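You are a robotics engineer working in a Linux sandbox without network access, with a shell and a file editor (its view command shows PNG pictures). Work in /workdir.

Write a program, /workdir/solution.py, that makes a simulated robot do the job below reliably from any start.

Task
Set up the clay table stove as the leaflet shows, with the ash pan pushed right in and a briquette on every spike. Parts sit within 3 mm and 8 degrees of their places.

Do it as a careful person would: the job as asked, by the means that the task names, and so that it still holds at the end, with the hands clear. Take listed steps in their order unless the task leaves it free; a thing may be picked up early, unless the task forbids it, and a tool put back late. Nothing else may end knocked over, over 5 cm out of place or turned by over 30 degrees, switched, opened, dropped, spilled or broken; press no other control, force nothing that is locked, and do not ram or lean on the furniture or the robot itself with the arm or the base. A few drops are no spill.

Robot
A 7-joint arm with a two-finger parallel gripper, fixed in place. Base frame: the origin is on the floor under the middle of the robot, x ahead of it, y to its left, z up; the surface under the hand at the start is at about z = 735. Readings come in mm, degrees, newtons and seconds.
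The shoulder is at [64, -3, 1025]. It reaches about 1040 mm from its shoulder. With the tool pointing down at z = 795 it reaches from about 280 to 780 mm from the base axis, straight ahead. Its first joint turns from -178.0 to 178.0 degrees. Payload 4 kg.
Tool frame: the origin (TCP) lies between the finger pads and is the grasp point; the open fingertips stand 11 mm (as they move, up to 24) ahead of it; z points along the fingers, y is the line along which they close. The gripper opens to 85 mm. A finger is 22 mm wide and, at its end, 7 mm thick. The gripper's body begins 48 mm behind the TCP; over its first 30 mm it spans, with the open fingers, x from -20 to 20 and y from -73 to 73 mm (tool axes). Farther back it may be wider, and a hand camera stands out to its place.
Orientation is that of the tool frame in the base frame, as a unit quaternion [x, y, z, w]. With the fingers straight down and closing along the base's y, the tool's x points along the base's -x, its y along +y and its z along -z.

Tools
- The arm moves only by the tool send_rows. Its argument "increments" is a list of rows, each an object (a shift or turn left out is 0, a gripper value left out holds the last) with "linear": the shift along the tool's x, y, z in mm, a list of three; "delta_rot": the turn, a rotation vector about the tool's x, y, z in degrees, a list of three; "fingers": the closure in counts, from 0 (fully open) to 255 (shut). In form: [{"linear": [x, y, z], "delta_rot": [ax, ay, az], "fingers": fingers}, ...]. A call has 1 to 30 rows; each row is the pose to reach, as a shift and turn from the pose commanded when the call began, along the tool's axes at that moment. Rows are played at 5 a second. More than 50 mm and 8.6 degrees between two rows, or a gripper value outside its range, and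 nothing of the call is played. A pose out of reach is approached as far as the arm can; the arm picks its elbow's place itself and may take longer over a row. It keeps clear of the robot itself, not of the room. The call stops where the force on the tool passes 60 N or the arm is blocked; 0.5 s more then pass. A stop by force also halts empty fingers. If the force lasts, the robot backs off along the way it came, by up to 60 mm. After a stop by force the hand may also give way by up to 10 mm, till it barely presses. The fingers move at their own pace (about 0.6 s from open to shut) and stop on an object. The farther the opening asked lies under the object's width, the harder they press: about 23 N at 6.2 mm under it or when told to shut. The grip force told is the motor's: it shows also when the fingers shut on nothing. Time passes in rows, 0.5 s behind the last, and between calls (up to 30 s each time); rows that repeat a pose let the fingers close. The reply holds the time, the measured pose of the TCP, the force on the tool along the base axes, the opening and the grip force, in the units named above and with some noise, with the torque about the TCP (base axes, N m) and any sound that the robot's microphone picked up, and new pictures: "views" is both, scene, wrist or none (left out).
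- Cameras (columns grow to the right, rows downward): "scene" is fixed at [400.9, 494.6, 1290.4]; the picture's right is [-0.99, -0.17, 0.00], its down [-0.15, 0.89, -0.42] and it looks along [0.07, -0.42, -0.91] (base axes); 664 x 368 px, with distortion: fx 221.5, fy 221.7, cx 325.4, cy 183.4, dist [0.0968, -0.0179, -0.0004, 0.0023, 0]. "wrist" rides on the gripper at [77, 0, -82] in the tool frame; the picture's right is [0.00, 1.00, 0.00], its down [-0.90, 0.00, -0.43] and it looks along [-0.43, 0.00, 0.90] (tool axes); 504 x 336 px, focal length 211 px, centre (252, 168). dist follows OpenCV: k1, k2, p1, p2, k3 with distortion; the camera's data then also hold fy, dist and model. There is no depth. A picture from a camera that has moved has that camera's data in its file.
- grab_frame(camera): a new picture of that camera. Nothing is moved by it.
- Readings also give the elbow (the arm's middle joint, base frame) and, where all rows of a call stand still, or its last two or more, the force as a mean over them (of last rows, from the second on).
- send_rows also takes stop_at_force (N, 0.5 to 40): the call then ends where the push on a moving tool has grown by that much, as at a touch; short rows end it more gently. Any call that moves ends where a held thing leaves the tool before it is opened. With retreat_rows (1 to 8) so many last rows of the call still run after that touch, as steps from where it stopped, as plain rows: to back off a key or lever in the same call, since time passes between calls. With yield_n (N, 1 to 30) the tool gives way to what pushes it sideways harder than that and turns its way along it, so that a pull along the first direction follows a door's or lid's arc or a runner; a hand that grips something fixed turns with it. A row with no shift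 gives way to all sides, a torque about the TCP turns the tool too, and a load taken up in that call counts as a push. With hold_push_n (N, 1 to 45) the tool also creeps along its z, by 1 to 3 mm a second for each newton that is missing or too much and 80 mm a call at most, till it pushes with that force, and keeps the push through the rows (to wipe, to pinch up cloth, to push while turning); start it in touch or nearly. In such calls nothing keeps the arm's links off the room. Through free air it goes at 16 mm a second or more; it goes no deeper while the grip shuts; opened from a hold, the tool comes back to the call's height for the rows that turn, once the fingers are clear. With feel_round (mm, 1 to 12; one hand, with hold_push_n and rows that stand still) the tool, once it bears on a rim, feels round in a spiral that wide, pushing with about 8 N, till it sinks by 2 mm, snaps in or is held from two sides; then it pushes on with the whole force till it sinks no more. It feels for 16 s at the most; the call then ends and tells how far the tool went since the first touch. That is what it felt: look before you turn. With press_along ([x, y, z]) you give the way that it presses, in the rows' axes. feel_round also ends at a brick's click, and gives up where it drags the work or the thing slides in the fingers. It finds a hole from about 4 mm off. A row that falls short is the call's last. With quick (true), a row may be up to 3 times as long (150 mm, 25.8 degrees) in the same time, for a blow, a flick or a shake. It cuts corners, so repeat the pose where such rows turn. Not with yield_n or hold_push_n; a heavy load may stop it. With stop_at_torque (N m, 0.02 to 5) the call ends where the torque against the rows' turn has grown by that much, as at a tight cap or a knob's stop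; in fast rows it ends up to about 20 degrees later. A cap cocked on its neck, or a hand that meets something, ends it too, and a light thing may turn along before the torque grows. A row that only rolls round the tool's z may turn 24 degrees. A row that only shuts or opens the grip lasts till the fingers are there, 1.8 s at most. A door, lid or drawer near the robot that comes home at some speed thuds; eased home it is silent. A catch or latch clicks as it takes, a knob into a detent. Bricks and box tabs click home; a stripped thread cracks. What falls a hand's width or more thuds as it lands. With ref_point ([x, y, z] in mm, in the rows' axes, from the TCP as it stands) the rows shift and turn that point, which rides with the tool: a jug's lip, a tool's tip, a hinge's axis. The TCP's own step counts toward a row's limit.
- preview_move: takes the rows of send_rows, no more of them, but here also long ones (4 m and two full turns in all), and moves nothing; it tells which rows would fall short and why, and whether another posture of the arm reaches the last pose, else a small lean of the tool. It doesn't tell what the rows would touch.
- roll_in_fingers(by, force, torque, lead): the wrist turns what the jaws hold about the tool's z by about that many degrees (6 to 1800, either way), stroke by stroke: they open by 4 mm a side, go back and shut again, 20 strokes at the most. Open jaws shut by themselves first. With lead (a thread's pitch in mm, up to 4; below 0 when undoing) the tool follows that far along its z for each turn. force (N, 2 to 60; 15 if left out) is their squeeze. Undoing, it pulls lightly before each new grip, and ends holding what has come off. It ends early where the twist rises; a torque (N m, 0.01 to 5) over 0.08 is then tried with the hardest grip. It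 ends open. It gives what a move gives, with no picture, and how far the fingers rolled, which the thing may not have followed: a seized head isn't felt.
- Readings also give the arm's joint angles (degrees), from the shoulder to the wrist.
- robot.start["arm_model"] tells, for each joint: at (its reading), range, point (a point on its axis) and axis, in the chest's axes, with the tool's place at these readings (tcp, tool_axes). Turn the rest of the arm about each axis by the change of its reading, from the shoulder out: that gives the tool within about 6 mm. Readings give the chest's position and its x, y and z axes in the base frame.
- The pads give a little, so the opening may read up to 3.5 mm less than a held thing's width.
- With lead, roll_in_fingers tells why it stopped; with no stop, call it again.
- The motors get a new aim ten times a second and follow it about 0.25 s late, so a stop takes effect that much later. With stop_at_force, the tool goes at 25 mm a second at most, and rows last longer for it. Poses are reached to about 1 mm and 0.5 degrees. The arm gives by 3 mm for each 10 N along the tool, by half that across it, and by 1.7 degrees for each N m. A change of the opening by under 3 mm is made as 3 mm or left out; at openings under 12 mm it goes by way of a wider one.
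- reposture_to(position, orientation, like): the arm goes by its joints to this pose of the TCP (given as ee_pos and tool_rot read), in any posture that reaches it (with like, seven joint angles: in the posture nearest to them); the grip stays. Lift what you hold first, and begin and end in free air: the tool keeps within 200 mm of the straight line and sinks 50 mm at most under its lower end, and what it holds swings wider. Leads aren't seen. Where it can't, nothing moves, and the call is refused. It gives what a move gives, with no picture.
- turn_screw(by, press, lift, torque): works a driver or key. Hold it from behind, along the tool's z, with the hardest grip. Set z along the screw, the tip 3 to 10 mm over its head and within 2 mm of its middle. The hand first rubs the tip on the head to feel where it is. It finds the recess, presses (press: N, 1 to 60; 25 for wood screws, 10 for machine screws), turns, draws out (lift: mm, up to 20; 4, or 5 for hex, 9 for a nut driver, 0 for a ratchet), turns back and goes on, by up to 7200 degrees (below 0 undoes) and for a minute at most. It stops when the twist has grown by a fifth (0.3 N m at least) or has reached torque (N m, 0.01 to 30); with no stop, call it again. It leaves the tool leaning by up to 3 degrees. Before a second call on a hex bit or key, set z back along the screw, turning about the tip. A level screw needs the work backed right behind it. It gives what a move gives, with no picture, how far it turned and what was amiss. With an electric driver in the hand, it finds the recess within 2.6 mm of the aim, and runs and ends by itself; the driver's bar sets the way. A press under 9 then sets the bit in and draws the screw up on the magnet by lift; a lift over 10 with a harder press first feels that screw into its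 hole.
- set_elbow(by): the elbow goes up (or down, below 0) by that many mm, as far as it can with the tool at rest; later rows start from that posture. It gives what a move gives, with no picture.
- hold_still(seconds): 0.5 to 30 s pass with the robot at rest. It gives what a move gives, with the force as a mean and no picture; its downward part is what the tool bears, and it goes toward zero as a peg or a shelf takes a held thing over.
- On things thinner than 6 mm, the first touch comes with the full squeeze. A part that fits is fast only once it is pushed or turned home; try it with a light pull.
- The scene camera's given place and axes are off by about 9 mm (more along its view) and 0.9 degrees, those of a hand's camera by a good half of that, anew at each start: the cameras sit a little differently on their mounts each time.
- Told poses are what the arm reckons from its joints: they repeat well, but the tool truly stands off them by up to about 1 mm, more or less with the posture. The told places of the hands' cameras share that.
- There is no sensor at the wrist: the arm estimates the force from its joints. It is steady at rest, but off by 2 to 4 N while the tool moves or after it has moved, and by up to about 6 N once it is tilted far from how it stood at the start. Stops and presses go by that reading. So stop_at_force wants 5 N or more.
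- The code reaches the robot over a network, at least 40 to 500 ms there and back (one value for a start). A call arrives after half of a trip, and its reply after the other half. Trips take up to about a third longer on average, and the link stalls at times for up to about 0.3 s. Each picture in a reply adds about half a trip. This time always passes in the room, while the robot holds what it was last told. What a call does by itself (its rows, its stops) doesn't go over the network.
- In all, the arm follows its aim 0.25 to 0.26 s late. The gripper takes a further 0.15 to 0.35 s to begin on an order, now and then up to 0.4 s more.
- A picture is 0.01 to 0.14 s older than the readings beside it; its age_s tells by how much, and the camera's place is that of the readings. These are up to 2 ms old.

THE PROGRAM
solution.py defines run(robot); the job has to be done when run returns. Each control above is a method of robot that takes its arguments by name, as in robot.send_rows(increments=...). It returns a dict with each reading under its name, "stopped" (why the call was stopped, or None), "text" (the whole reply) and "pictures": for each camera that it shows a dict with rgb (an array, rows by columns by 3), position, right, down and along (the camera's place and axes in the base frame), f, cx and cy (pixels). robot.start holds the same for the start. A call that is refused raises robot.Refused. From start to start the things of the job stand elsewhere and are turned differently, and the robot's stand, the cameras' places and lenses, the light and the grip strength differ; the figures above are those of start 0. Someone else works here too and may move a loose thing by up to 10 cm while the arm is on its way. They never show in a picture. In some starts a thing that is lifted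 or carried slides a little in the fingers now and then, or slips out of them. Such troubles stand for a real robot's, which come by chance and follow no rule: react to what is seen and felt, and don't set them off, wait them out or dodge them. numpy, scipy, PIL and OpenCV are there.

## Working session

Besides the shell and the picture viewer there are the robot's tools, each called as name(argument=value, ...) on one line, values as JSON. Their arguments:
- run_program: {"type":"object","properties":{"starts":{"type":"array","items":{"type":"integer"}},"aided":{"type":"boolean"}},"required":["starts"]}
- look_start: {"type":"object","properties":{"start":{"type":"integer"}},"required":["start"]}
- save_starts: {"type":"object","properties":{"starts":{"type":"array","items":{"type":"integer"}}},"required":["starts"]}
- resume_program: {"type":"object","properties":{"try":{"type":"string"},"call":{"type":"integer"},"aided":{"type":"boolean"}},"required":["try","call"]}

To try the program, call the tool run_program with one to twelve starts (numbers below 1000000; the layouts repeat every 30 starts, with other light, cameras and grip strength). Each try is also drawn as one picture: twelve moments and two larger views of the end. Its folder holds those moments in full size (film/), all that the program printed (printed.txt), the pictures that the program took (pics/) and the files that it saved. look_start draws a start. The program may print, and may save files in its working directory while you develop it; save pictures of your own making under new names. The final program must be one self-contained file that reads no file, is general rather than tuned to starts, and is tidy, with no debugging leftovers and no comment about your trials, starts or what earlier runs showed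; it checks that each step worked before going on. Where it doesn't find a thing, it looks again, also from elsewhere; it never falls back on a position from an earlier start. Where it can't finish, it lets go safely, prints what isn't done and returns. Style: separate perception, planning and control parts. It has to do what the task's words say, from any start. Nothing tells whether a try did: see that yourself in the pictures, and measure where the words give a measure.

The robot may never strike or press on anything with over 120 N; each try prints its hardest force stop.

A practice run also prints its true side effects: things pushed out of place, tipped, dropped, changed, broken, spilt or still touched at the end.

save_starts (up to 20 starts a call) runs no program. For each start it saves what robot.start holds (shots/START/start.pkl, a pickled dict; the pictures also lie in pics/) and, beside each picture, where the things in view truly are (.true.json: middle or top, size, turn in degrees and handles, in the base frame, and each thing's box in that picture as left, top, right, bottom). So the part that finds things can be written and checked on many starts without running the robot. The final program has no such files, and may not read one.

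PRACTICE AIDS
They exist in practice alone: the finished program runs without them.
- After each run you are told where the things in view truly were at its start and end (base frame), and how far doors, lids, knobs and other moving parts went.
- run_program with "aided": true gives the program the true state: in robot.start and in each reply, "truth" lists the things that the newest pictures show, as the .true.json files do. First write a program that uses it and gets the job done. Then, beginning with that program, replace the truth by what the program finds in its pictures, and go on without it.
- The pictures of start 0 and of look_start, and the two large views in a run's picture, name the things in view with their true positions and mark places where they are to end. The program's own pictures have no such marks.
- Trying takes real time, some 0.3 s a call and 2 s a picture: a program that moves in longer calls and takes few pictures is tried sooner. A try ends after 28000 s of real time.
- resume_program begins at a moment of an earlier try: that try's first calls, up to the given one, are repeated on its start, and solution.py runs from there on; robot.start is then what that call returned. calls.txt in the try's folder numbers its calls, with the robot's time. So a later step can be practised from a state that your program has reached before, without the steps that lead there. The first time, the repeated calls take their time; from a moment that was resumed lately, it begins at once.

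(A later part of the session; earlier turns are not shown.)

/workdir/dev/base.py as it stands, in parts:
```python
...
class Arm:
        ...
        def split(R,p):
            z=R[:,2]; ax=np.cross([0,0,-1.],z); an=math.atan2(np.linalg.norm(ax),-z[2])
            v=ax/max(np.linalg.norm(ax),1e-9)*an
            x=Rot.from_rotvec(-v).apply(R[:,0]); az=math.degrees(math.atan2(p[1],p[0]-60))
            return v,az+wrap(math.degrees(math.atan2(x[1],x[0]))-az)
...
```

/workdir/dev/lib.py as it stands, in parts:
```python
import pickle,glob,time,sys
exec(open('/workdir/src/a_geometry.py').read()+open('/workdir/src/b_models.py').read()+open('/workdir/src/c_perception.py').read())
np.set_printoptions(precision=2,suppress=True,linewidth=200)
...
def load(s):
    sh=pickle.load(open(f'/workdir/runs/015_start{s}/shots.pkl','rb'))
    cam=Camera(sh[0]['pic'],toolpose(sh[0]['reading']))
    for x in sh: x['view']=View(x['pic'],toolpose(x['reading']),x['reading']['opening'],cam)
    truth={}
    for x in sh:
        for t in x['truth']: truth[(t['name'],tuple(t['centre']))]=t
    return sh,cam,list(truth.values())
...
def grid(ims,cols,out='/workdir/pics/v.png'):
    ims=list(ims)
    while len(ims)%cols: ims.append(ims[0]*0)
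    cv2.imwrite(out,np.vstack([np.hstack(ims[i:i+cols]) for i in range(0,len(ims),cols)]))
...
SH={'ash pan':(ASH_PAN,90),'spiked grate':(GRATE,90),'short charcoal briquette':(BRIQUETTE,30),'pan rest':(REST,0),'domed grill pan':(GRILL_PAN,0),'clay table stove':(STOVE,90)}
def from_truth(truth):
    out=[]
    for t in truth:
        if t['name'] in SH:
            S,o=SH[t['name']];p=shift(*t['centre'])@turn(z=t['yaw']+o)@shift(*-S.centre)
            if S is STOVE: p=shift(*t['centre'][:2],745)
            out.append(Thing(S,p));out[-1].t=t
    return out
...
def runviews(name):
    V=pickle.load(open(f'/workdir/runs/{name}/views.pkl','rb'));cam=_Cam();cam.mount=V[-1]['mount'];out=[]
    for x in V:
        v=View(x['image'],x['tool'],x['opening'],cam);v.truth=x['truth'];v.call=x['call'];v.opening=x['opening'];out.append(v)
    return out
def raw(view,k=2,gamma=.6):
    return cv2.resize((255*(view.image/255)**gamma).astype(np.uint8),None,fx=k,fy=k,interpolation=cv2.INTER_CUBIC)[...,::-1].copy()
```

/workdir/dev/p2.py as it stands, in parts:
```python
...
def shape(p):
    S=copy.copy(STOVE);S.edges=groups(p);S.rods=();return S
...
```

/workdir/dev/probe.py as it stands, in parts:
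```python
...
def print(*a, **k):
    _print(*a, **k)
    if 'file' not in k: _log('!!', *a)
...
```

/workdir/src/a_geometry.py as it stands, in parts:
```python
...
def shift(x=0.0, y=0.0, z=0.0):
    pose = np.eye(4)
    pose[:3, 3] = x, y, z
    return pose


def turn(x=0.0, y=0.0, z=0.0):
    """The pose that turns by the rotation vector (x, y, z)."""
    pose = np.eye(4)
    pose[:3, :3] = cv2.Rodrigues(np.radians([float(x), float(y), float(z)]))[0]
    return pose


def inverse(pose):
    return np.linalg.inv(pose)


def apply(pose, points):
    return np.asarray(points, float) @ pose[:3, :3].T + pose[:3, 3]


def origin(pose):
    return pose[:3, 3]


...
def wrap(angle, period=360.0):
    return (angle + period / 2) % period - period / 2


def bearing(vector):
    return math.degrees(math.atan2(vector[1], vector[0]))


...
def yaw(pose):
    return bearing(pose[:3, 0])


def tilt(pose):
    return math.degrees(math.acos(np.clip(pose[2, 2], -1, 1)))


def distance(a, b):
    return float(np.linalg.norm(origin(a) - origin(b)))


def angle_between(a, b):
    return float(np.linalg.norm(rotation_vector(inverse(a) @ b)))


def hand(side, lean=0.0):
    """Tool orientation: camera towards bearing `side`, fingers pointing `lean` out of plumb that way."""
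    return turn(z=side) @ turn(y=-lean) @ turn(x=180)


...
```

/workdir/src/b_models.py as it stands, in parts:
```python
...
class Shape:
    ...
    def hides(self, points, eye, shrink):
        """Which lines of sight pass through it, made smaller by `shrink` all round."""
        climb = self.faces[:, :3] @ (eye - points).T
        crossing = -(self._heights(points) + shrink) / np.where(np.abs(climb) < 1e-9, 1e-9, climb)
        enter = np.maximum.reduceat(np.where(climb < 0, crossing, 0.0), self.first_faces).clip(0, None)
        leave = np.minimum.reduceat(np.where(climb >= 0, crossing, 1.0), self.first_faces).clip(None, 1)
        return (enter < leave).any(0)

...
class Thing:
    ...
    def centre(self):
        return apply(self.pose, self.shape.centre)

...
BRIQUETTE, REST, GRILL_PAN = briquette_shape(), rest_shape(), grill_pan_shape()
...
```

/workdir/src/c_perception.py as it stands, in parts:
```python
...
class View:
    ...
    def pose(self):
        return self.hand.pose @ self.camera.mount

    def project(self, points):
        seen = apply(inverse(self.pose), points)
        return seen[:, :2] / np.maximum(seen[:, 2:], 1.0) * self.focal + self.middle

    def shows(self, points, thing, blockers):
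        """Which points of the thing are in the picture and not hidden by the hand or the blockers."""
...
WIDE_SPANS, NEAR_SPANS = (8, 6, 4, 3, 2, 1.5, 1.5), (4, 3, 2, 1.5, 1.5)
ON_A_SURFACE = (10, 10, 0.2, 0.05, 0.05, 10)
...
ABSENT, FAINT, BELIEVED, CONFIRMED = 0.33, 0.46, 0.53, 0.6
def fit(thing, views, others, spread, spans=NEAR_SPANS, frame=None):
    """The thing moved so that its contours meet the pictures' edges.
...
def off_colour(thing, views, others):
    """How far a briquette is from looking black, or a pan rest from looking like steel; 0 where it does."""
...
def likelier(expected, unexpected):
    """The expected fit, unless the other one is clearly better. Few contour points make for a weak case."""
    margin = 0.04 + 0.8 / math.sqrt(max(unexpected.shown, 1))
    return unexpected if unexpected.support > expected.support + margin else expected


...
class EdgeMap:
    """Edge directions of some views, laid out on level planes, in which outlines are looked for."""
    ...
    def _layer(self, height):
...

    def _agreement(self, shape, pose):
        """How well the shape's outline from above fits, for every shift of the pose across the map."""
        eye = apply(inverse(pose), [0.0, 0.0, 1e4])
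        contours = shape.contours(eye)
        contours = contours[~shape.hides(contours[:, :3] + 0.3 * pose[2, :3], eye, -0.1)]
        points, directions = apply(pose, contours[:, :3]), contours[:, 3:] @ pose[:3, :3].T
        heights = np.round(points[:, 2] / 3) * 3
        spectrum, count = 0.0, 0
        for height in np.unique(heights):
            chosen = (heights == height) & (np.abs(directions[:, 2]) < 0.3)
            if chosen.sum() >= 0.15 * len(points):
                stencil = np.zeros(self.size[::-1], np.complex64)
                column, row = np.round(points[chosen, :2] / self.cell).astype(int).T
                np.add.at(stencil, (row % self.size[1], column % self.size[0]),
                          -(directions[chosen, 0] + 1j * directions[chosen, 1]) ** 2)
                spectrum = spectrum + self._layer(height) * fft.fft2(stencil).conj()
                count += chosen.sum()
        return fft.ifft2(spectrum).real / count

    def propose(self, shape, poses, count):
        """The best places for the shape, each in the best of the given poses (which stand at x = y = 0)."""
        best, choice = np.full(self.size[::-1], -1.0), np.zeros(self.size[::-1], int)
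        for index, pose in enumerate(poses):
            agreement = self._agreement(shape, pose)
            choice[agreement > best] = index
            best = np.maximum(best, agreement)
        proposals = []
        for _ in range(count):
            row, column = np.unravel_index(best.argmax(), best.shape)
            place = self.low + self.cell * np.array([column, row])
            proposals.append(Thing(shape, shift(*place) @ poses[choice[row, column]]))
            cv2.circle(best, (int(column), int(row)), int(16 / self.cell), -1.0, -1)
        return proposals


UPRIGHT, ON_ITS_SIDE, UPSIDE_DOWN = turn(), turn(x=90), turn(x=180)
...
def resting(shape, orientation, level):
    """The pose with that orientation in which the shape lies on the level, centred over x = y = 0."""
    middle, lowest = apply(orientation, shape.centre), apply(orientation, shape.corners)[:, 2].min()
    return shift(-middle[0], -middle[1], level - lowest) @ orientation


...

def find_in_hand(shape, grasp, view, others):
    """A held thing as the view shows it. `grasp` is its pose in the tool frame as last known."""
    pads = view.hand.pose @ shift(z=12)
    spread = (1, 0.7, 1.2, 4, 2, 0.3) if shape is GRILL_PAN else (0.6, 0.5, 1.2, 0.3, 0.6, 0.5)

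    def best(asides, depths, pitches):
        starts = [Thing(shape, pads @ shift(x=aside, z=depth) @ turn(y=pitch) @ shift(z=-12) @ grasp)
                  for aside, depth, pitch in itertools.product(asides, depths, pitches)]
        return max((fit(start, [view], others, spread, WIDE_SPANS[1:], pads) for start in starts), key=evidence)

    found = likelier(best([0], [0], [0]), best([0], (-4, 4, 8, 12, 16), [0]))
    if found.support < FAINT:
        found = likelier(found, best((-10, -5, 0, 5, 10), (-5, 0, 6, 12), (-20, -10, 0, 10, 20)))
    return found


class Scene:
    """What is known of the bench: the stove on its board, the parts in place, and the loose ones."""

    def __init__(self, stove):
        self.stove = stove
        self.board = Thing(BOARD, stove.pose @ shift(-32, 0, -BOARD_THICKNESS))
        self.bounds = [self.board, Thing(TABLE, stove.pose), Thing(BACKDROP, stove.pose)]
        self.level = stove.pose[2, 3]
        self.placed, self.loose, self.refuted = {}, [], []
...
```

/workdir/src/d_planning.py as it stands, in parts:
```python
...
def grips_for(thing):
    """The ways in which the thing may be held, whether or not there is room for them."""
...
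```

View /workdir/pics/v.png

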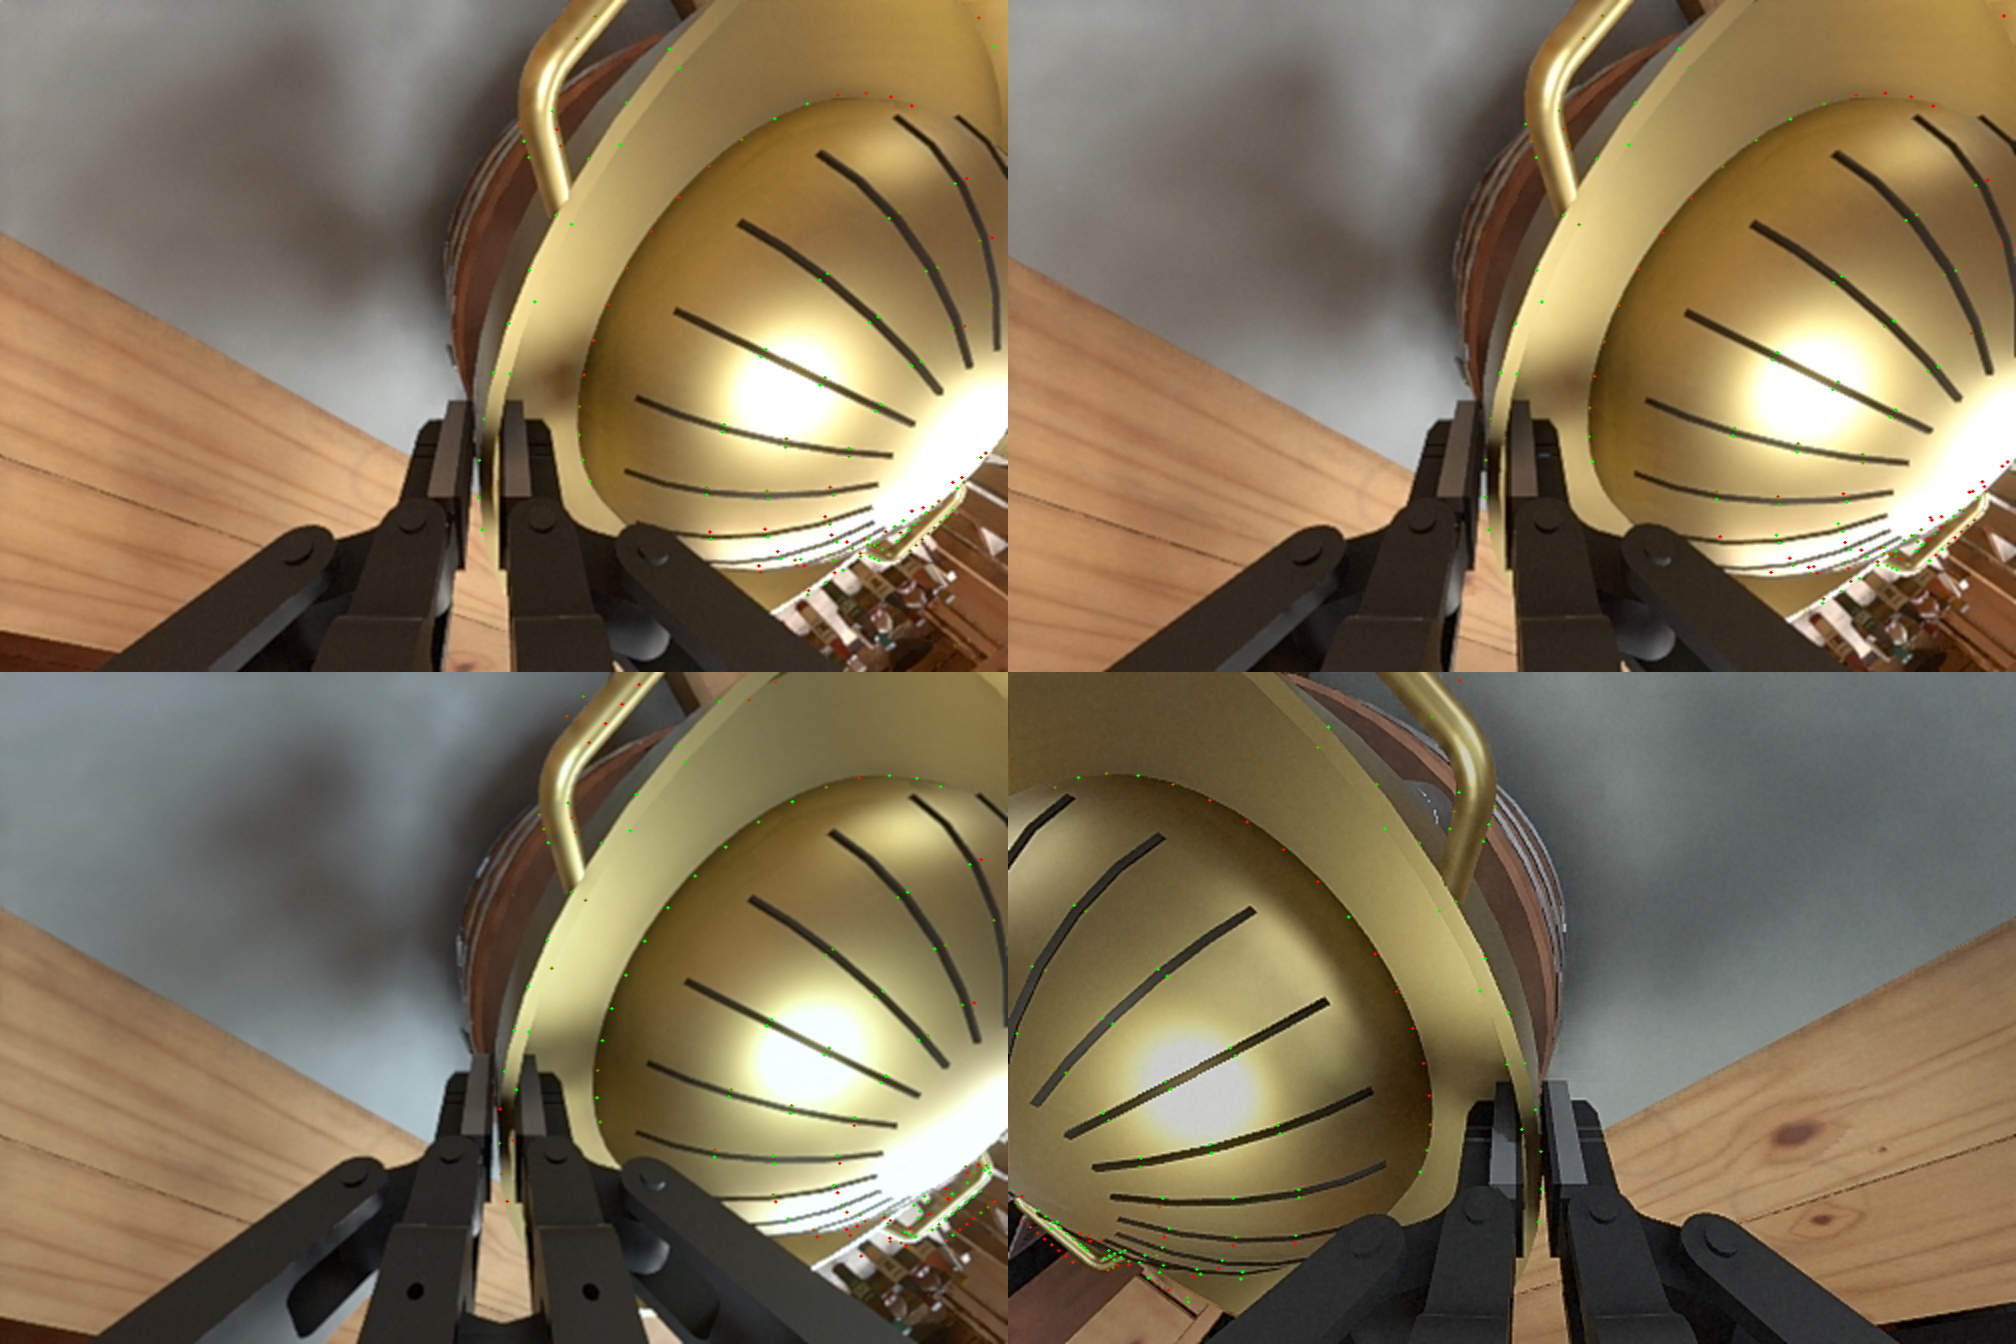

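```bash
cd /workdir && python - <<'E'
p='src/c_perception.py';s=open(p).read()
old=s[s.index('def find_in_hand'):s.index('class Scene:')]
new='''def find_in_hand(shape, grasp, view, others):
    """A held thing as the view shows it. `grasp` is its pose in the tool frame as last known."""
    pads = view.hand.pose @ shift(z=12)
    spread, droops = (0.6, 0.5, 1.2, 0.3, 0.6, 0.5), [0]
    if shape is GRILL_PAN:
        spread, droops = (1, 0.7, 1.2, 2, 1, 0.5), (-4, -2, 0, 2, 4)

    def best(asides, depths, pitches):
        starts = [Thing(shape, pads @ shift(x=aside, z=depth) @ turn(x=droop, y=pitch) @ shift(z=-12) @ grasp)
                  for aside, depth, pitch, droop in itertools.product(asides, depths, pitches, droops)]
        return max((fit(start, [view], others, spread, WIDE_SPANS[1:], pads) for start in starts), key=evidence)

    found = likelier(best([0], [0], [0]), best([0], (-4, 4, 8, 12, 16), [0]))
    if found.support < FAINT:
        found = likelier(found, best((-10, -5, 0, 5, 10), (-5, 0, 6, 12), (-20, -10, 0, 10, 20)))
    return found


'''
s=s.replace(old,new)
open(p,'w').write(s)
E
cd dev && cat > r6.py <<'E'
from lib import *
import re
exec(open('/workdir/src/d_planning.py').read())
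for r in ('020_start37','020_start38','020_start50','020_start36','020_start55','019_start89','019_start55'):
    V=runviews(r);log=open(f'/workdir/runs/{r}/log.txt').read()
    h=re.findall(r'in hand v(\d+) grill',log)
    for n in list(map(int,h))[:4]:
        t0=time.time()
        T=[t for t in from_truth(V[n].truth) if t.shape is GRILL_PAN][0]
        g=min(grips_for(T),key=lambda g:angle_between(T.pose@g.tool,V[n].hand.pose)+distance(T.pose@g.tool,V[n].hand.pose))
        N=Thing(GRILL_PAN,V[n].hand.pose@inverse(g.tool))
        q=find_in_hand(GRILL_PAN,inverse(g.tool),V[n],[]);gg=inverse(V[n].hand.pose)@q.pose
        print(r,n,round(q.support,2),q.centre-T.centre,round(wrap(yaw(q.pose)-yaw(T.pose),180),1),'tilt',round(tilt(q.pose),1),T.t['tilt'],'in tool',origin(gg)-origin(inverse(g.tool)),gg[:3,2]*57.3, 'nom',N.centre-T.centre,round(time.time()-t0,1))
E
python r6.py
```

```text
020_start37 105 0.55 [ 0.05  0.26 -0.69] -4.3 tilt 0.6 1 in tool [-6.99 -2.56  3.41] [ -0.12  16.3  -54.93] nom [0.76 7.32 3.26] 6.3
020_start37 106 0.52 [ 0.2   0.07 -0.76] -4.2 tilt 2.5 2 in tool [-6.79 -2.76  2.79] [  0.1   16.52 -54.87] nom [1.19 6.94 2.43] 5.6
020_start37 111 0.5 [ 3.68  2.19 10.65] -3.7 tilt 4.1 2 in tool [-1.26  4.1  -6.98] [  0.07  10.92 -56.25] nom [4.44 3.12 2.91] 0.4
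020_start37 112 0.45 [ 3.3   2.6  10.01] -4.3 tilt 3.6 2 in tool [-2.06  3.52 -6.24] [  0.57  11.43 -56.15] nom [4.47 3.86 3.11] 5.9
020_start38 62 0.54 [ 0.09 -0.1   1.49] -0.4 tilt 3.8 5 in tool [-0.38 -3.62  9.35] [  1.13  18.95 -54.07] nom [-0.94  0.57 11.54] 0.4
020_start38 63 0.59 [ 0.1  -0.71  2.41] -0.5 tilt 0.8 3 in tool [-0.82 -1.31  6.  ] [  1.39  16.8  -54.77] nom [-1.04  0.27  8.54] 0.3
020_start50 62 0.65 [ 0.44  0.54 -0.04] 0.4 tilt 1.3 2 in tool [-0.   -1.92  3.49] [  0.14  16.7  -54.81] nom [0.32 0.53 3.84] 0.3
020_start50 63 0.63 [ 0.49  1.08 -0.61] 0.6 tilt 2.1 2 in tool [ 0.07 -1.78  3.48] [  0.07  16.61 -54.84] nom [0.19 1.04 3.22] 0.4
020_start50 68 0.67 [-0.39  0.02 -0.56] -0.1 tilt 1.2 1 in tool [ 1.21 -2.15  4.14] [  0.02  16.65 -54.83] nom [-1.25 -0.84  4.01] 0.4
020_start50 69 0.64 [-0.15  1.05  0.16] -0.3 tilt 1.9 2 in tool [ 1.24 -2.23  4.23] [ -0.02  16.72 -54.8 ] nom [-1.17  0.12  4.81] 0.4
020_start36 75 0.64 [ 0.43 -0.42  0.3 ] -0.2 tilt 1.0 2 in tool [-0.05 -0.2   1.93] [  1.05  15.09 -55.27] nom [-0.22 -0.45  2.22] 0.4
020_start36 76 0.6 [ 0.18  0.82 -1.39] 0.1 tilt 2.9 3 in tool [ 1.07 -1.98  3.1 ] [ -0.01  16.43 -54.89] nom [-0.54 -0.21  2.08] 0.4
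020_start36 81 0.64 [0.82 0.17 0.49] 0.3 tilt 0.9 2 in tool [-0.31 -0.17  2.1 ] [  1.23  15.08 -55.27] nom [0.22 0.32 2.56] 0.4
020_start36 82 0.6 [-0.36  0.33 -0.6 ] -0.5 tilt 2.0 2 in tool [ 0.26 -2.37  3.39] [  0.52  16.7  -54.81] nom [-0.45 -0.38  3.3 ] 0.4
020_start55 72 0.62 [0.25 0.07 2.27] 0.2 tilt 0.7 2 in tool [-0.95  0.02  1.9 ] [  0.9   15.28 -55.22] nom [0.04 0.96 4.1 ] 0.3
020_start55 73 0.64 [ 0.64 -0.65  2.12] 0.1 tilt 0.2 2 in tool [-0.99  0.01  1.9 ] [  0.93  15.31 -55.21] nom [0.44 0.25 3.95] 0.4
019_start89 88 0.66 [-0.52  1.3  -1.34] -0.8 tilt 2.8 2 in tool [-0.01 -3.87 13.06] [  0.58  18.05 -54.38] nom [-1.85  2.05 12.31] 0.3
019_start89 89 0.67 [-0.32  1.05 -1.59] -0.4 tilt 3.4 3 in tool [ 0.05 -3.9  13.17] [  0.54  18.11 -54.36] nom [-2.41  1.45 12.11] 0.3
019_start89 93 0.68 [ 0.27  0.43 -0.67] -0.4 tilt 1.2 2 in tool [-0.09  1.32  3.23] [ -0.02 -16.54 -54.86] nom [-0.01  0.    2.8 ] 0.3
019_start89 94 0.67 [-0.41  0.68 -0.69] -0.3 tilt 1.9 2 in tool [-0.07  1.34  3.27] [ -0.04 -16.54 -54.86] nom [-0.62  0.22  2.82] 0.4
019_start55 122 0.66 [ 0.18 -0.7   1.3 ] 0.6 tilt 0.9 2 in tool [-0.54  0.25  1.9 ] [  0.97  15.12 -55.26] nom [-0.43 -0.03  3.06] 0.3
019_start55 123 0.62 [ 0.11 -0.22 -0.13] -0.5 tilt 2.0 2 in tool [ 0.02 -2.01  3.01] [  0.25  16.65 -54.83] nom [ 0.16 -0.46  3.31] 0.3
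```

```bash
cd /workdir && sed -i 's/spread, droops = (1, 0.7, 1.2, 2, 1, 0.5), (-4, -2, 0, 2, 4)/spread, droops = (0.3, 0.3, 1.2, 2, 0.02, 0.1), (-4, -2, 0, 2, 4)/' src/c_perception.py && cd dev && python r6.py
```

```text
020_start37 105 0.4 [0.97 7.28 3.29] -3.6 tilt 0.7 1 in tool [-0.05  0.08 -0.  ] [ -0.    15.08 -55.28] nom [0.76 7.32 3.26] 5.4
020_start37 106 0.38 [-0.48  7.28 10.83] -3.6 tilt 5.4 2 in tool [ 0.06  2.9  -8.04] [  0.    10.33 -56.36] nom [1.19 6.94 2.43] 5.5
020_start37 111 0.42 [4.42 2.97 3.59] -3.5 tilt 0.5 2 in tool [-0.12  0.42 -0.59] [ -0.01  14.53 -55.43] nom [4.44 3.12 2.91] 5.9
020_start37 112 0.42 [4.41 4.12 7.76] -4.0 tilt 2.2 2 in tool [ 0.1   2.08 -4.28] [  0.01  12.66 -55.88] nom [4.47 3.86 3.11] 5.9
020_start38 62 0.59 [ 0.31 -0.17  1.52] -0.4 tilt 3.1 5 in tool [ 0.27 -3.1   9.5 ] [  0.04  18.32 -54.29] nom [-0.94  0.57 11.54] 0.4
020_start38 63 0.58 [-0.04  0.55  0.05] -0.4 tilt 3.2 3 in tool [ 0.58 -3.88  7.71] [  0.04  18.67 -54.17] nom [-1.04  0.27  8.54] 0.3
020_start50 62 0.66 [ 0.49  0.53 -0.03] 0.4 tilt 1.3 2 in tool [ 0.09 -1.83  3.51] [  0.    16.61 -54.84] nom [0.32 0.53 3.84] 0.3
020_start50 63 0.65 [ 0.46  1.08 -0.65] 0.6 tilt 2.2 2 in tool [ 0.08 -1.82  3.51] [  0.    16.62 -54.84] nom [0.19 1.04 3.22] 0.3
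020_start50 68 0.54 [-0.85 -0.23 -0.44] -0.7 tilt 1.2 1 in tool [ 0.69 -2.25  3.99] [  0.05  16.61 -54.84] nom [-1.25 -0.84  4.01] 0.3
020_start50 69 0.54 [-0.58  0.73  0.2 ] -1.0 tilt 1.8 2 in tool [ 0.67 -2.23  4.18] [  0.05  16.63 -54.84] nom [-1.17  0.12  4.81] 0.3
020_start36 75 0.61 [-0.12  0.29 -1.27] -0.7 tilt 1.4 2 in tool [ 0.56 -2.12  3.03] [  0.07  16.37 -54.91] nom [-0.22 -0.45  2.22] 0.3
020_start36 76 0.58 [-0.45  0.67 -1.6 ] -0.6 tilt 2.9 3 in tool [ 0.48 -2.43  3.16] [  0.05  16.57 -54.85] nom [-0.54 -0.21  2.08] 0.3
020_start36 81 0.63 [ 0.36  0.91 -1.04] -0.2 tilt 0.9 2 in tool [ 0.46 -1.96  3.19] [  0.04  16.19 -54.96] nom [0.22 0.32 2.56] 0.3
020_start36 82 0.59 [-0.36  0.25 -0.41] -0.6 tilt 1.6 2 in tool [ 0.46 -2.04  3.29] [  0.04  16.25 -54.95] nom [-0.45 -0.38  3.3 ] 0.3
020_start55 72 0.56 [0.22 0.85 0.48] 0.3 tilt 1.1 2 in tool [ 0.03 -1.69  3.28] [ -0.    16.6  -54.84] nom [0.04 0.96 4.1 ] 0.3
020_start55 73 0.56 [0.59 0.23 0.31] 0.2 tilt 1.7 2 in tool [ 0.03 -1.8   3.27] [ -0.01  16.67 -54.82] nom [0.44 0.25 3.95] 0.3
019_start89 88 0.59 [-0.1   0.89 -0.62] -0.7 tilt 1.7 2 in tool [ 0.27 -2.54 12.71] [  0.04  16.94 -54.74] nom [-1.85  2.05 12.31] 0.3
019_start89 89 0.64 [-0.27  1.04 -1.34] -0.5 tilt 3.7 3 in tool [ 0.34 -3.63 13.01] [  0.03  17.78 -54.47] nom [-2.41  1.45 12.11] 0.3
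019_start89 93 0.68 [ 0.17  0.39 -0.68] -0.3 tilt 1.2 2 in tool [-0.15  1.43  3.21] [  0.02 -16.58 -54.85] nom [-0.01  0.    2.8 ] 0.3
019_start89 94 0.66 [-0.52  0.68 -0.73] -0.2 tilt 2.0 2 in tool [-0.17  1.43  3.29] [  0.01 -16.57 -54.85] nom [-0.62  0.22  2.82] 0.3
019_start55 122 0.57 [-0.42  0.1  -0.44] 0.2 tilt 1.3 2 in tool [ 0.08 -1.85  3.12] [  0.03  16.47 -54.88] nom [-0.43 -0.03  3.06] 0.3
019_start55 123 0.59 [ 0.12 -0.31 -0.15] -0.6 tilt 1.8 2 in tool [ 0.08 -1.85  3.07] [  0.02  16.46 -54.89] nom [ 0.16 -0.46  3.31] 0.3
```

```bash
cd /workdir && sed -i 's/spread, droops = (0.3, 0.3, 1.2, 2, 0.02, 0.1)/spread, droops = (0.6, 0.3, 1.2, 2, 0.02, 0.3)/' src/c_perception.py && grep -v "^      " runs/020_start31/log.txt | tail -32 | cut -c1-220; cd dev; cat > r7.py <<'E'
from lib import *
V=runviews('020_start31');print(len(V))
ims=[];P=np.array([[399,586,747.]])
for n,v in enumerate(V):
    u=v.project(P)[0]
    t=Thing(REST,shift(*P[0]))
    if n>len(V)-32 and v.shows(P,t,[])[0]:
        print(n,u,np.linalg.norm(origin(v.pose)-P[0]),[t for t in v.truth if t['name']=='pan rest' and t['centre'][2]<800])
        ims.append(cv2.resize(cv2.getRectSubPix(raw(v,1,.8),(60,60),tuple(map(float,u))),None,fx=6,fy=6,interpolation=cv2.INTER_CUBIC))
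grid(ims[:10],5)
E
python r7.py
```

```text
[ 972.8 c366] found (v95) stove [721.6 294.  801. ] tilt 0.0 yaw 0.0 sup 0.75/1497 
[1015.7 c379] found (v101) stove [721.6 294.  801. ] tilt 0.0 yaw 0.0 sup 0.75/1497 
[1015.7 c379] !! pan rest 3: no pan rest was found
[1029.6 c382] straightened [-20.0, 12.1, 2.2, 90.8, -0.7, 57.2, 0.7]
[1066.2 c395] found (v107) stove [721.6 294.  801. ] tilt 0.0 yaw 0.0 sup 0.75/1497 
[1092.9 c402] found (v110) stove [721.6 294.  801. ] tilt 0.0 yaw 0.0 sup 0.75/1497 
[1137.4 c415] found (v116) stove [721.6 294.  801. ] tilt 0.0 yaw 0.0 sup 0.75/1497 
[1137.4 c415] !! pan rest 3: no pan rest was found
[1153.0 c418] straightened [-21.1, 12.2, 0.9, 90.7, -0.2, 57.3, 0.1]
[1185.7 c427] straightened [-16.7, 12.1, 0.6, 90.8, -0.3, 57.2, 0.4]
[1203.0 c434] found (v122) stove [721.6 294.  801. ] tilt 0.0 yaw 0.0 sup 0.75/1497 
[1229.4 c441] found (v125) stove [721.6 294.  801. ] tilt 0.0 yaw 0.0 sup 0.75/1497 
[1274.0 c454] found (v131) stove [721.6 294.  801. ] tilt 0.0 yaw 0.0 sup 0.75/1497 
[1274.0 c454] !! pan rest 3: no pan rest was found
[1288.3 c457] straightened [-21.3, 11.8, 0.8, 91.3, -0.2, 56.6, 0.4]
[1325.0 c470] found (v137) stove [721.6 294.  801. ] tilt 0.0 yaw 0.0 sup 0.75/1497 
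[1351.5 c477] found (v140) stove [721.6 294.  801. ] tilt 0.0 yaw 0.0 sup 0.75/1497 
[1395.3 c490] found (v146) stove [721.6 294.  801. ] tilt 0.0 yaw 0.0 sup 0.75/1497 
[1395.3 c490] !! pan rest 3: no pan rest was found
[1408.2 c493] straightened [-20.0, 12.1, 2.0, 90.8, -0.7, 57.2, 0.9]
[1444.1 c504] straightened [5.4, 11.9, -1.1, 91.2, 0.4, 56.7, -0.1]
[1455.2 c508] found (v152) stove [721.6 294.  801. ] tilt 0.0 yaw 0.0 sup 0.75/1497 
[1481.0 c515] found (v155) stove [721.6 294.  801. ] tilt 0.0 yaw 0.0 sup 0.75/1497 
[1524.2 c528] found (v161) stove [721.6 294.  801. ] tilt 0.0 yaw 0.0 sup 0.75/1497 
[1524.2 c528] !! pan rest 3: no pan rest was found
[1538.5 c531] straightened [-21.6, 12.1, 0.1, 90.9, -0.1, 57.0, 0.2]
[1575.2 c544] found (v167) stove [721.6 294.  801. ] tilt 0.0 yaw 0.0 sup 0.75/1497 
[1601.7 c551] found (v170) stove [721.6 294.  801. ] tilt 0.0 yaw 0.0 sup 0.75/1497 
[1646.7 c564] found (v176) stove [721.6 294.  801. ] tilt 0.0 yaw 0.0 sup 0.75/1497 
[1646.7 c564] !! pan rest 3: no pan rest was found
[1646.7 c564] !! Stopped: the pan rest 3 could not be put in its place. Not put in place: pan rest 3, grill pan.
[1655.4 c565] end 139.717061608
177
151 [172.77  58.85] 429.80837677419817 [{'name': 'pan rest', 'centre': [399.0, 586.0, 747.0], 'size': [24.0, 24.0, 26.0], 'yaw': 75.0, 'tilt': 90, 'foot_top_z': [732.0, 761.0]}]
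152 [173.43 151.78] 387.6342180851683 [{'name': 'pan rest', 'centre': [399.0, 586.0, 747.0], 'size': [24.0, 24.0, 26.0], 'yaw': 75.0, 'tilt': 90, 'foot_top_z': [732.0, 761.0]}]
156 [256.46 178.62] 364.75906388285074 [{'name': 'pan rest', 'centre': [399.0, 586.0, 747.0], 'size': [24.0, 24.0, 26.0], 'yaw': 75.0, 'tilt': 90, 'foot_top_z': [732.0, 761.0]}]
158 [ 36.21 265.27] 540.3661732008536 [{'name': 'pan rest', 'centre': [399.0, 586.0, 747.0], 'size': [24.0, 24.0, 26.0], 'yaw': 75.0, 'tilt': 90, 'foot_top_z': [732.0, 761.0]}]
166 [172.94  57.13] 427.8950796307401 [{'name': 'pan rest', 'centre': [399.0, 586.0, 747.0], 'size': [24.0, 24.0, 26.0], 'yaw': 75.0, 'tilt': 90, 'foot_top_z': [732.0, 761.0]}]
167 [173.07 150.62] 386.36346728339225 [{'name': 'pan rest', 'centre': [399.0, 586.0, 747.0], 'size': [24.0, 24.0, 26.0], 'yaw': 75.0, 'tilt': 90, 'foot_top_z': [732.0, 761.0]}]
171 [256.83 178.45] 364.65713765548384 [{'name': 'pan rest', 'centre': [399.0, 586.0, 747.0], 'size': [24.0, 24.0, 26.0], 'yaw': 75.0, 'tilt': 90, 'foot_top_z': [732.0, 761.0]}]
173 [ 37.76 262.59] 541.6099946869758 [{'name': 'pan rest', 'centre': [399.0, 586.0, 747.0], 'size': [24.0, 24.0, 26.0], 'yaw': 75.0, 'tilt': 90, 'foot_top_z': [732.0, 761.0]}]
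```

View /workdir/pics/v.png

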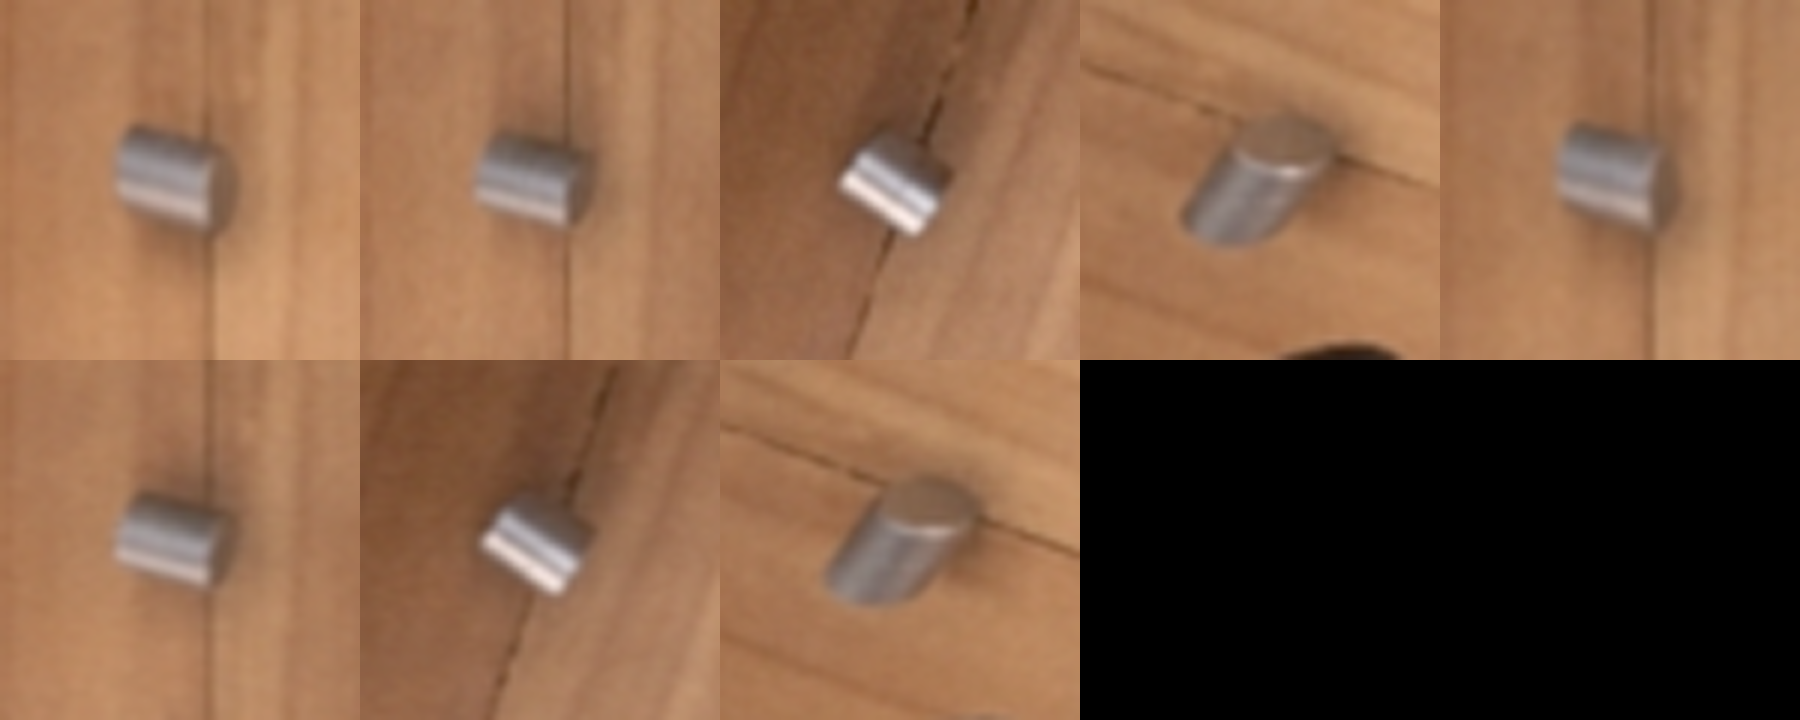

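```bash
cd /workdir/dev && cat > r8.py <<'E'
from lib import *
V=runviews('020_start31');P=np.array([399,586,747.])
for vs in (V[147:153],V[147:162]):
    em=EdgeMap(vs,(250,-500),(1000,900))
    poses=[resting(REST,turn(z=a)@ON_ITS_SIDE,735) for a in range(0,180,15)]
    pr=em.propose(REST,poses,60)
    print([ (i,p.centre) for i,p in enumerate(pr) if np.linalg.norm(p.centre-P)<20]); print([p.centre[:2].round().tolist() for p in pr[:12]])
    for a in range(0,360,30):
        t=fit(Thing(REST,shift(399,586)@resting(REST,turn(z=a)@ON_ITS_SIDE,735)),vs,[],ON_A_SURFACE)
        print(a,t.centre,round(bearing(t.pose[:3,2])),round(t.support,2),t.shown,round(off_colour(t,vs,[]),2))
E
python r8.py
```

```text
[]
[[844.0, -102.0], [844.0, 14.0], [844.0, -128.0], [844.0, 40.0], [844.0, 152.0], [844.0, -28.0], [844.0, 112.0], [844.0, 58.0], [844.0, 134.0], [844.0, -84.0], [844.0, -4.0], [844.0, 76.0]]
0 [394.55 586.87 746.8 ] -94 0.44 98 0.04
30 [399.41 587.34 746.8 ] -70 0.41 101 0.06
60 [398.77 585.87 746.77] -14 0.71 100 0.04
90 [398.78 585.93 746.77] -12 0.69 100 0.04
120 [399.6  586.17 746.83] 24 0.44 100 0.14
150 [394.79 587.64 746.8 ] 80 0.42 119 0.08
180 [394.68 588.66 746.78] 79 0.43 115 0.13
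210 [397.82 586.51 746.79] 102 0.41 119 0.06
240 [398.17 586.25 746.78] 167 0.6 118 0.0
270 [398.17 586.23 746.78] 168 0.6 118 0.0
300 [399.85 585.01 746.83] -155 0.38 121 0.08
330 [394.84 586.03 746.86] -102 0.48 102 0.03
[]
[[878.0, -88.0], [862.0, 114.0], [854.0, -90.0], [862.0, 18.0], [854.0, -52.0], [854.0, -114.0], [854.0, -18.0], [854.0, -72.0], [950.0, -280.0], [988.0, 170.0], [854.0, 0.0], [854.0, 38.0]]
0 [396.76 586.37 746.79] -90 0.38 216 0.06
30 [399.13 585.68 746.75] -67 0.4 222 0.1
60 [398.82 585.95 746.62] -15 0.72 216 0.06
90 [398.79 586.08 746.62] -13 0.71 215 0.06
120 [400.01 586.51 746.86] 25 0.41 215 0.17
150 [399.49 584.83 746.84] 72 0.44 221 0.11
180 [396.64 586.7  746.83] 89 0.4 231 0.11
210 [396.53 583.27 746.77] 117 0.4 225 0.01
240 [398.13 586.19 746.67] 165 0.65 226 0.0
270 [398.16 586.26 746.65] 166 0.64 227 0.0
300 [399.4  586.07 746.88] -156 0.38 235 0.07
330 [398.31 585.41 746.8 ] -112 0.45 225 0.07
```

```bash
cd /workdir && python - <<'E'
p='src/c_perception.py';s=open(p).read()
old=s[s.index('    def _agreement('):s.index('    def propose(')]
new='''    def _agreement(self, samples):
        """How well the edges fit these samples of level contours, for every shift of them across the map."""
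        heights = np.round(samples[:, 2] / 3) * 3
        spectrum, count = 0.0, 0
        for height in np.unique(heights):
            chosen = samples[heights == height]
            if len(chosen) >= 0.15 * len(samples):
                stencil = np.zeros(self.size[::-1], np.complex64)
                column, row = np.round(chosen[:, :2] / self.cell).astype(int).T
                np.add.at(stencil, (row % self.size[1], column % self.size[0]), -(chosen[:, 3] + 1j * chosen[:, 4]) ** 2)
                spectrum = spectrum + self._layer(height) * fft.fft2(stencil).conj()
                count += len(chosen)
        return fft.ifft2(spectrum).real / count

    def _likeness(self, shape, pose):
        """How well the shape's outline from above fits. Edges must run both ways, so that long lines don't count."""
        eye = apply(inverse(pose), [0.0, 0.0, 1e4])
        contours = shape.contours(eye)
        contours = contours[~shape.hides(contours[:, :3] + 0.3 * pose[2, :3], eye, -0.1)]
        samples = np.c_[apply(pose, contours[:, :3]), contours[:, 3:] @ pose[:3, :3].T]
        level, lengthwise = np.abs(samples[:, 5]) < 0.4, np.abs(contours[:, 3]) > 0.7
        first, second = (self._agreement(samples[level & way]) for way in (lengthwise, ~lengthwise))
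        return np.sqrt(first.clip(0) * second.clip(0))

'''
s=s.replace(old,new).replace('''            agreement = self._agreement(shape, pose)
            choice[agreement > best] = index
            best = np.maximum(best, agreement)''','''            likeness = self._likeness(shape, pose)
            choice[likeness > best] = index
            best = np.maximum(best, likeness)''')
open(p,'w').write(s)
E
cd dev; python r8.py | grep '^\['; cat p7.py; grep -c . ../runs/0[12]*/log.txt; grep -h "settle\|slipped" ../runs/019*/log.txt ../runs/020*/log.txt | cut -c1-250
```

```text
from lib import *
for s in (2,35,67,16,59,80,3):
    sh,cam,truth=load(s); t0=time.time()
    sv=[x['view'] for x in sh if x['tag']=='survey']; cv=[x['view'] for x in sh if x['tag']=='calib']
    st=find_stove(sv,735); calibrate(cam,st,sv+cv); sc=Scene(st); sc.find_loose(sv+cv)
    T=from_truth(truth); print(s,round(time.time()-t0,1),len(sc.loose))
    for t in sc.loose:
        g=min([x for x in T if x.shape is t.shape],key=lambda x:np.linalg.norm(x.centre-t.centre))
        print('   ',t.shape.name,round(t.support,2),t.shown,(t.centre-g.centre).round(1),round(tilt(t.pose),1),g.t['tilt'],round(wrap(yaw(t.pose)-yaw(g.pose),t.shape.period or 1e-9),1))
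../runs/018_start30/log.txt:125
../runs/019_start31/log.txt:122
../runs/019_start32/log.txt:183
../runs/019_start34/log.txt:143
../runs/019_start50/log.txt:140
../runs/019_start55/log.txt:197
../runs/019_start89/log.txt:175
../runs/020_start31/log.txt:180
../runs/020_start32/log.txt:17
../runs/020_start36/log.txt:194
../runs/020_start37/log.txt:209
../runs/020_start38/log.txt:129
../runs/020_start39/log.txt:135
../runs/020_start50/log.txt:150
../runs/020_start55/log.txt:145
[ 450.1 c185] settle v43 briquette [ 694.7 -180.   759.8] tilt 89.1 yaw 53.4 sup 0.88/102 => briquette [ 694.5 -180.1  760. ] tilt 89.1 yaw 53.9 sup 0.62/184 ERR [ 0.5 -0.1 -2. ] tt 90
[ 390.0 c160] settle v39 briquette [ 598.2 -103.1  772. ] tilt 0.0 yaw 44.7 sup 0.80/210 => briquette [ 598.3 -102.4  771.8] tilt 0.0 yaw 44.4 sup 0.61/181 ERR [ 0.3 -0.4  0.8] tt 0Traceback (most recent call last):
  File "/workdir/dev/r8.py", line 6, in <module>
    pr=em.propose(REST,poses,60)
  File "<string>", line 614, in propose
  File "<string>", line 607, in _likeness
  File "<string>", line 607, in <genexpr>
  File "<string>", line 598, in _agreement
    return fn(*args, **kwargs)
    return ifftn(x, s, axes, norm, overwrite_x, workers, plan=plan)
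    return _execute_nD('ifftn', _pocketfft.ifftn, x, s=s, axes=axes, norm=norm,
                       overwrite_x=overwrite_x, workers=workers, plan=plan)
    return pocketfft_func(x, s=s, axes=axes, norm=norm,
                          overwrite_x=overwrite_x, workers=workers, plan=plan)
    shape, axes = _init_nd_shape_and_axes(tmp, s, axes)
                  ~~~~~~~~~~~~~~~~~~~~~~~^^^^^^^^^^^^^^
    raise ValueError("axes exceeds dimensionality of input")
ValueError: axes exceeds dimensionality of input
```

```bash
cd /workdir && sed -i 's/contours\[:, :3\] + 0.3 \* pose\[2, :3\]/contours[:, :3] + 1.5 * pose[2, :3]/' src/c_perception.py && cd dev; python r8.py | grep '^\['
```

```text
[(3, array([398.  , 580.  , 746.82]))]
[[444.0, -240.0], [496.0, -246.0], [674.0, -286.0], [398.0, 580.0], [696.0, -284.0], [876.0, 150.0], [914.0, -284.0], [392.0, -286.0], [648.0, -286.0], [662.0, 542.0], [422.0, -282.0], [780.0, -284.0]]
[(0, array([400.  , 584.  , 746.82]))]
[[400.0, 584.0], [880.0, 150.0], [348.0, 64.0], [882.0, 74.0], [918.0, 730.0], [556.0, 894.0], [882.0, 54.0], [878.0, -232.0], [882.0, -26.0], [674.0, 554.0], [890.0, -52.0], [820.0, 720.0]]
```

```bash
cd /workdir/dev && cat > r9.py <<'E'
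from lib import *
import json,collections
C=collections.defaultdict(set)
for f in glob.glob('/workdir/shots/*/pics/*.true.json'):
    j=json.load(open(f)); j=j if isinstance(j,list) else j.get('things',j)
    for t in j:
        if t['name'] not in SH: C[t['name']].add((f.split('/')[3],tuple(t['centre']),tuple(t['size'])))
for f in glob.glob('/workdir/runs/0[12]*/views.pkl'):
    for x in pickle.load(open(f,'rb')):
        for t in x['truth'] or []:
            if t['name'] not in SH: C[t['name']].add((f.split('/')[3],tuple(t['centre']),tuple(t['size'])))
for k,v in C.items(): print(k,len(v),sorted(v)[:4])
E
python r9.py | cut -c1-400; grep -v "^      " ../runs/020_start39/log.txt | head -30 | cut -c1-260
```

```text
[   8.2 c1] straightened [4.1, 12.2, -3.2, 90.8, 0.8, 57.1, -0.3]
[  74.0 c23] found (v9) stove [622.2 144.4 799.3] tilt 0.0 yaw 0.1 sup 0.83/1619 
[  74.0 c23] plan ('ash pan', array([490.4, -39.9, 758.4]), 2.2, (array([0., 5., 0.]), 90.2040232593527), 0.12950665975545872, 40)
[  97.8 c26] follow v10 True ash pan [490.7 -40.2 758.3] tilt 0.0 yaw 90.1 sup 0.79/86  ERR [ 0.7 -1.2 -1.7] tt 0
[ 118.5 c35] in hand v11 ash pan sup 0.76/73 slide [ 0.   0.5 -0.1] [ 0.2 -0.2 -0.1] w 18.2  ERR [-0.8 -0.6 -2.3] tt 0
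[ 127.1 c38] in hand v12 ash pan sup 0.80/74 slide [-0.2  0.1 -0.1] [ 0.2  0.2 -0. ] w 18.2  ERR [-0.7  0.4 -1.9] tt 0
[ 141.2 c44] let go ash pan [533.7 144.  770.1] [-0.8, 0.1, 1.5] [16.3, 39.2, -3.8, 106.0, 1.1, 39.7, -20.2]
[ 145.6 c47]   reply None [400.9, 144.5, 903.0] [-1.3, 0.7, 0.4] 0.0 out of reach, approached as far as the arm can: row 22 (row 22: joint 4 at its end (1 is at the shoulder); short by 20.0 mm and 0.0 degrees)
[ 153.9 c47] !! ash pan: the arm fell short of a pose
[ 165.7 c50] straightened [44.2, 12.2, -1.2, 90.7, 0.3, 57.2, 0.1]
[ 206.6 c64] found (v18) stove [622.2 144.4 799.3] tilt 0.0 yaw 0.1 sup 0.83/1619 
[ 218.6 c66]   reply None [419.9, 139.0, 892.4] [-1.0, 2.7, -0.2] 0.0 out of reach, approached as far as the arm can: row 15 (row 15: joint 4 at its end (1 is at the shoulder); short by 6.0 mm and 2.0 degrees)
[ 223.4 c66] !! ash pan: the arm fell short of a pose
[ 238.0 c69] straightened [34.4, 11.9, 0.0, 91.0, 0.1, 56.9, -0.1]
[ 278.4 c83] found (v24) stove [622.2 144.4 799.3] tilt 0.0 yaw 0.1 sup 0.83/1619 
[ 291.7 c85]   reply None [410.0, 143.5, 893.4] [-1.8, 1.7, -0.2] 0.0 out of reach, approached as far as the arm can: row 17 (row 17: joint 4 at its end (1 is at the shoulder); short by 6.0 mm and 2.0 degrees)
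[ 301.3 c85] !! ash pan: the arm fell short of a pose
[ 311.8 c88] straightened [39.4, 12.3, -1.7, 90.6, 0.4, 57.4, -0.4]
[ 352.2 c102] found (v30) stove [622.2 144.4 799.3] tilt 0.0 yaw 0.1 sup 0.83/1619 
[ 365.6 c104]   reply None [410.1, 144.3, 893.7] [-1.0, 1.3, 0.3] 0.0 out of reach, approached as far as the arm can: row 16 (row 16: joint 4 at its end (1 is at the shoulder); short by 6.0 mm and 2.0 degrees)
[ 373.9 c104] !! ash pan: the arm fell short of a pose
[ 384.3 c107] straightened [38.9, 12.2, -2.3, 90.7, 0.9, 57.3, -0.9]
[ 424.5 c121] found (v36) stove [622.2 144.4 799.3] tilt 0.0 yaw 0.1 sup 0.83/1619 
[ 437.3 c123]   reply None [410.1, 143.9, 893.7] [-2.1, 1.8, -0.1] 0.0 out of reach, approached as far as the arm can: row 16 (row 16: joint 4 at its end (1 is at the shoulder); short by 5.0 mm and 2.0 degrees)
[ 445.5 c123] !! ash pan: the arm fell short of a pose
[ 456.5 c126] straightened [38.8, 12.3, -2.9, 90.5, 1.0, 57.5, -0.7]
[ 496.9 c140] found (v42) stove [622.2 144.4 799.3] tilt 0.0 yaw 0.1 sup 0.83/1619 
[ 510.3 c142]   reply None [409.6, 144.7, 893.8] [-2.3, 1.3, -0.4] 0.0 out of reach, approached as far as the arm can: row 17 (row 17: joint 4 at its end (1 is at the shoulder); short by 6.0 mm and 2.0 degrees)
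[ 519.5 c142] !! ash pan: the arm fell short of a pose
[ 530.2 c145] straightened [40.4, 12.1, -1.1, 90.7, 0.3, 57.3, -0.3]Traceback (most recent call last):
  File "/workdir/dev/r9.py", line 11, in <module>
    if t['name'] not in SH: C[t['name']].add((f.split('/')[3],tuple(t['centre']),tuple(t['size'])))
                                                                                       ~^^^^^^^^
KeyError: 'size'
```

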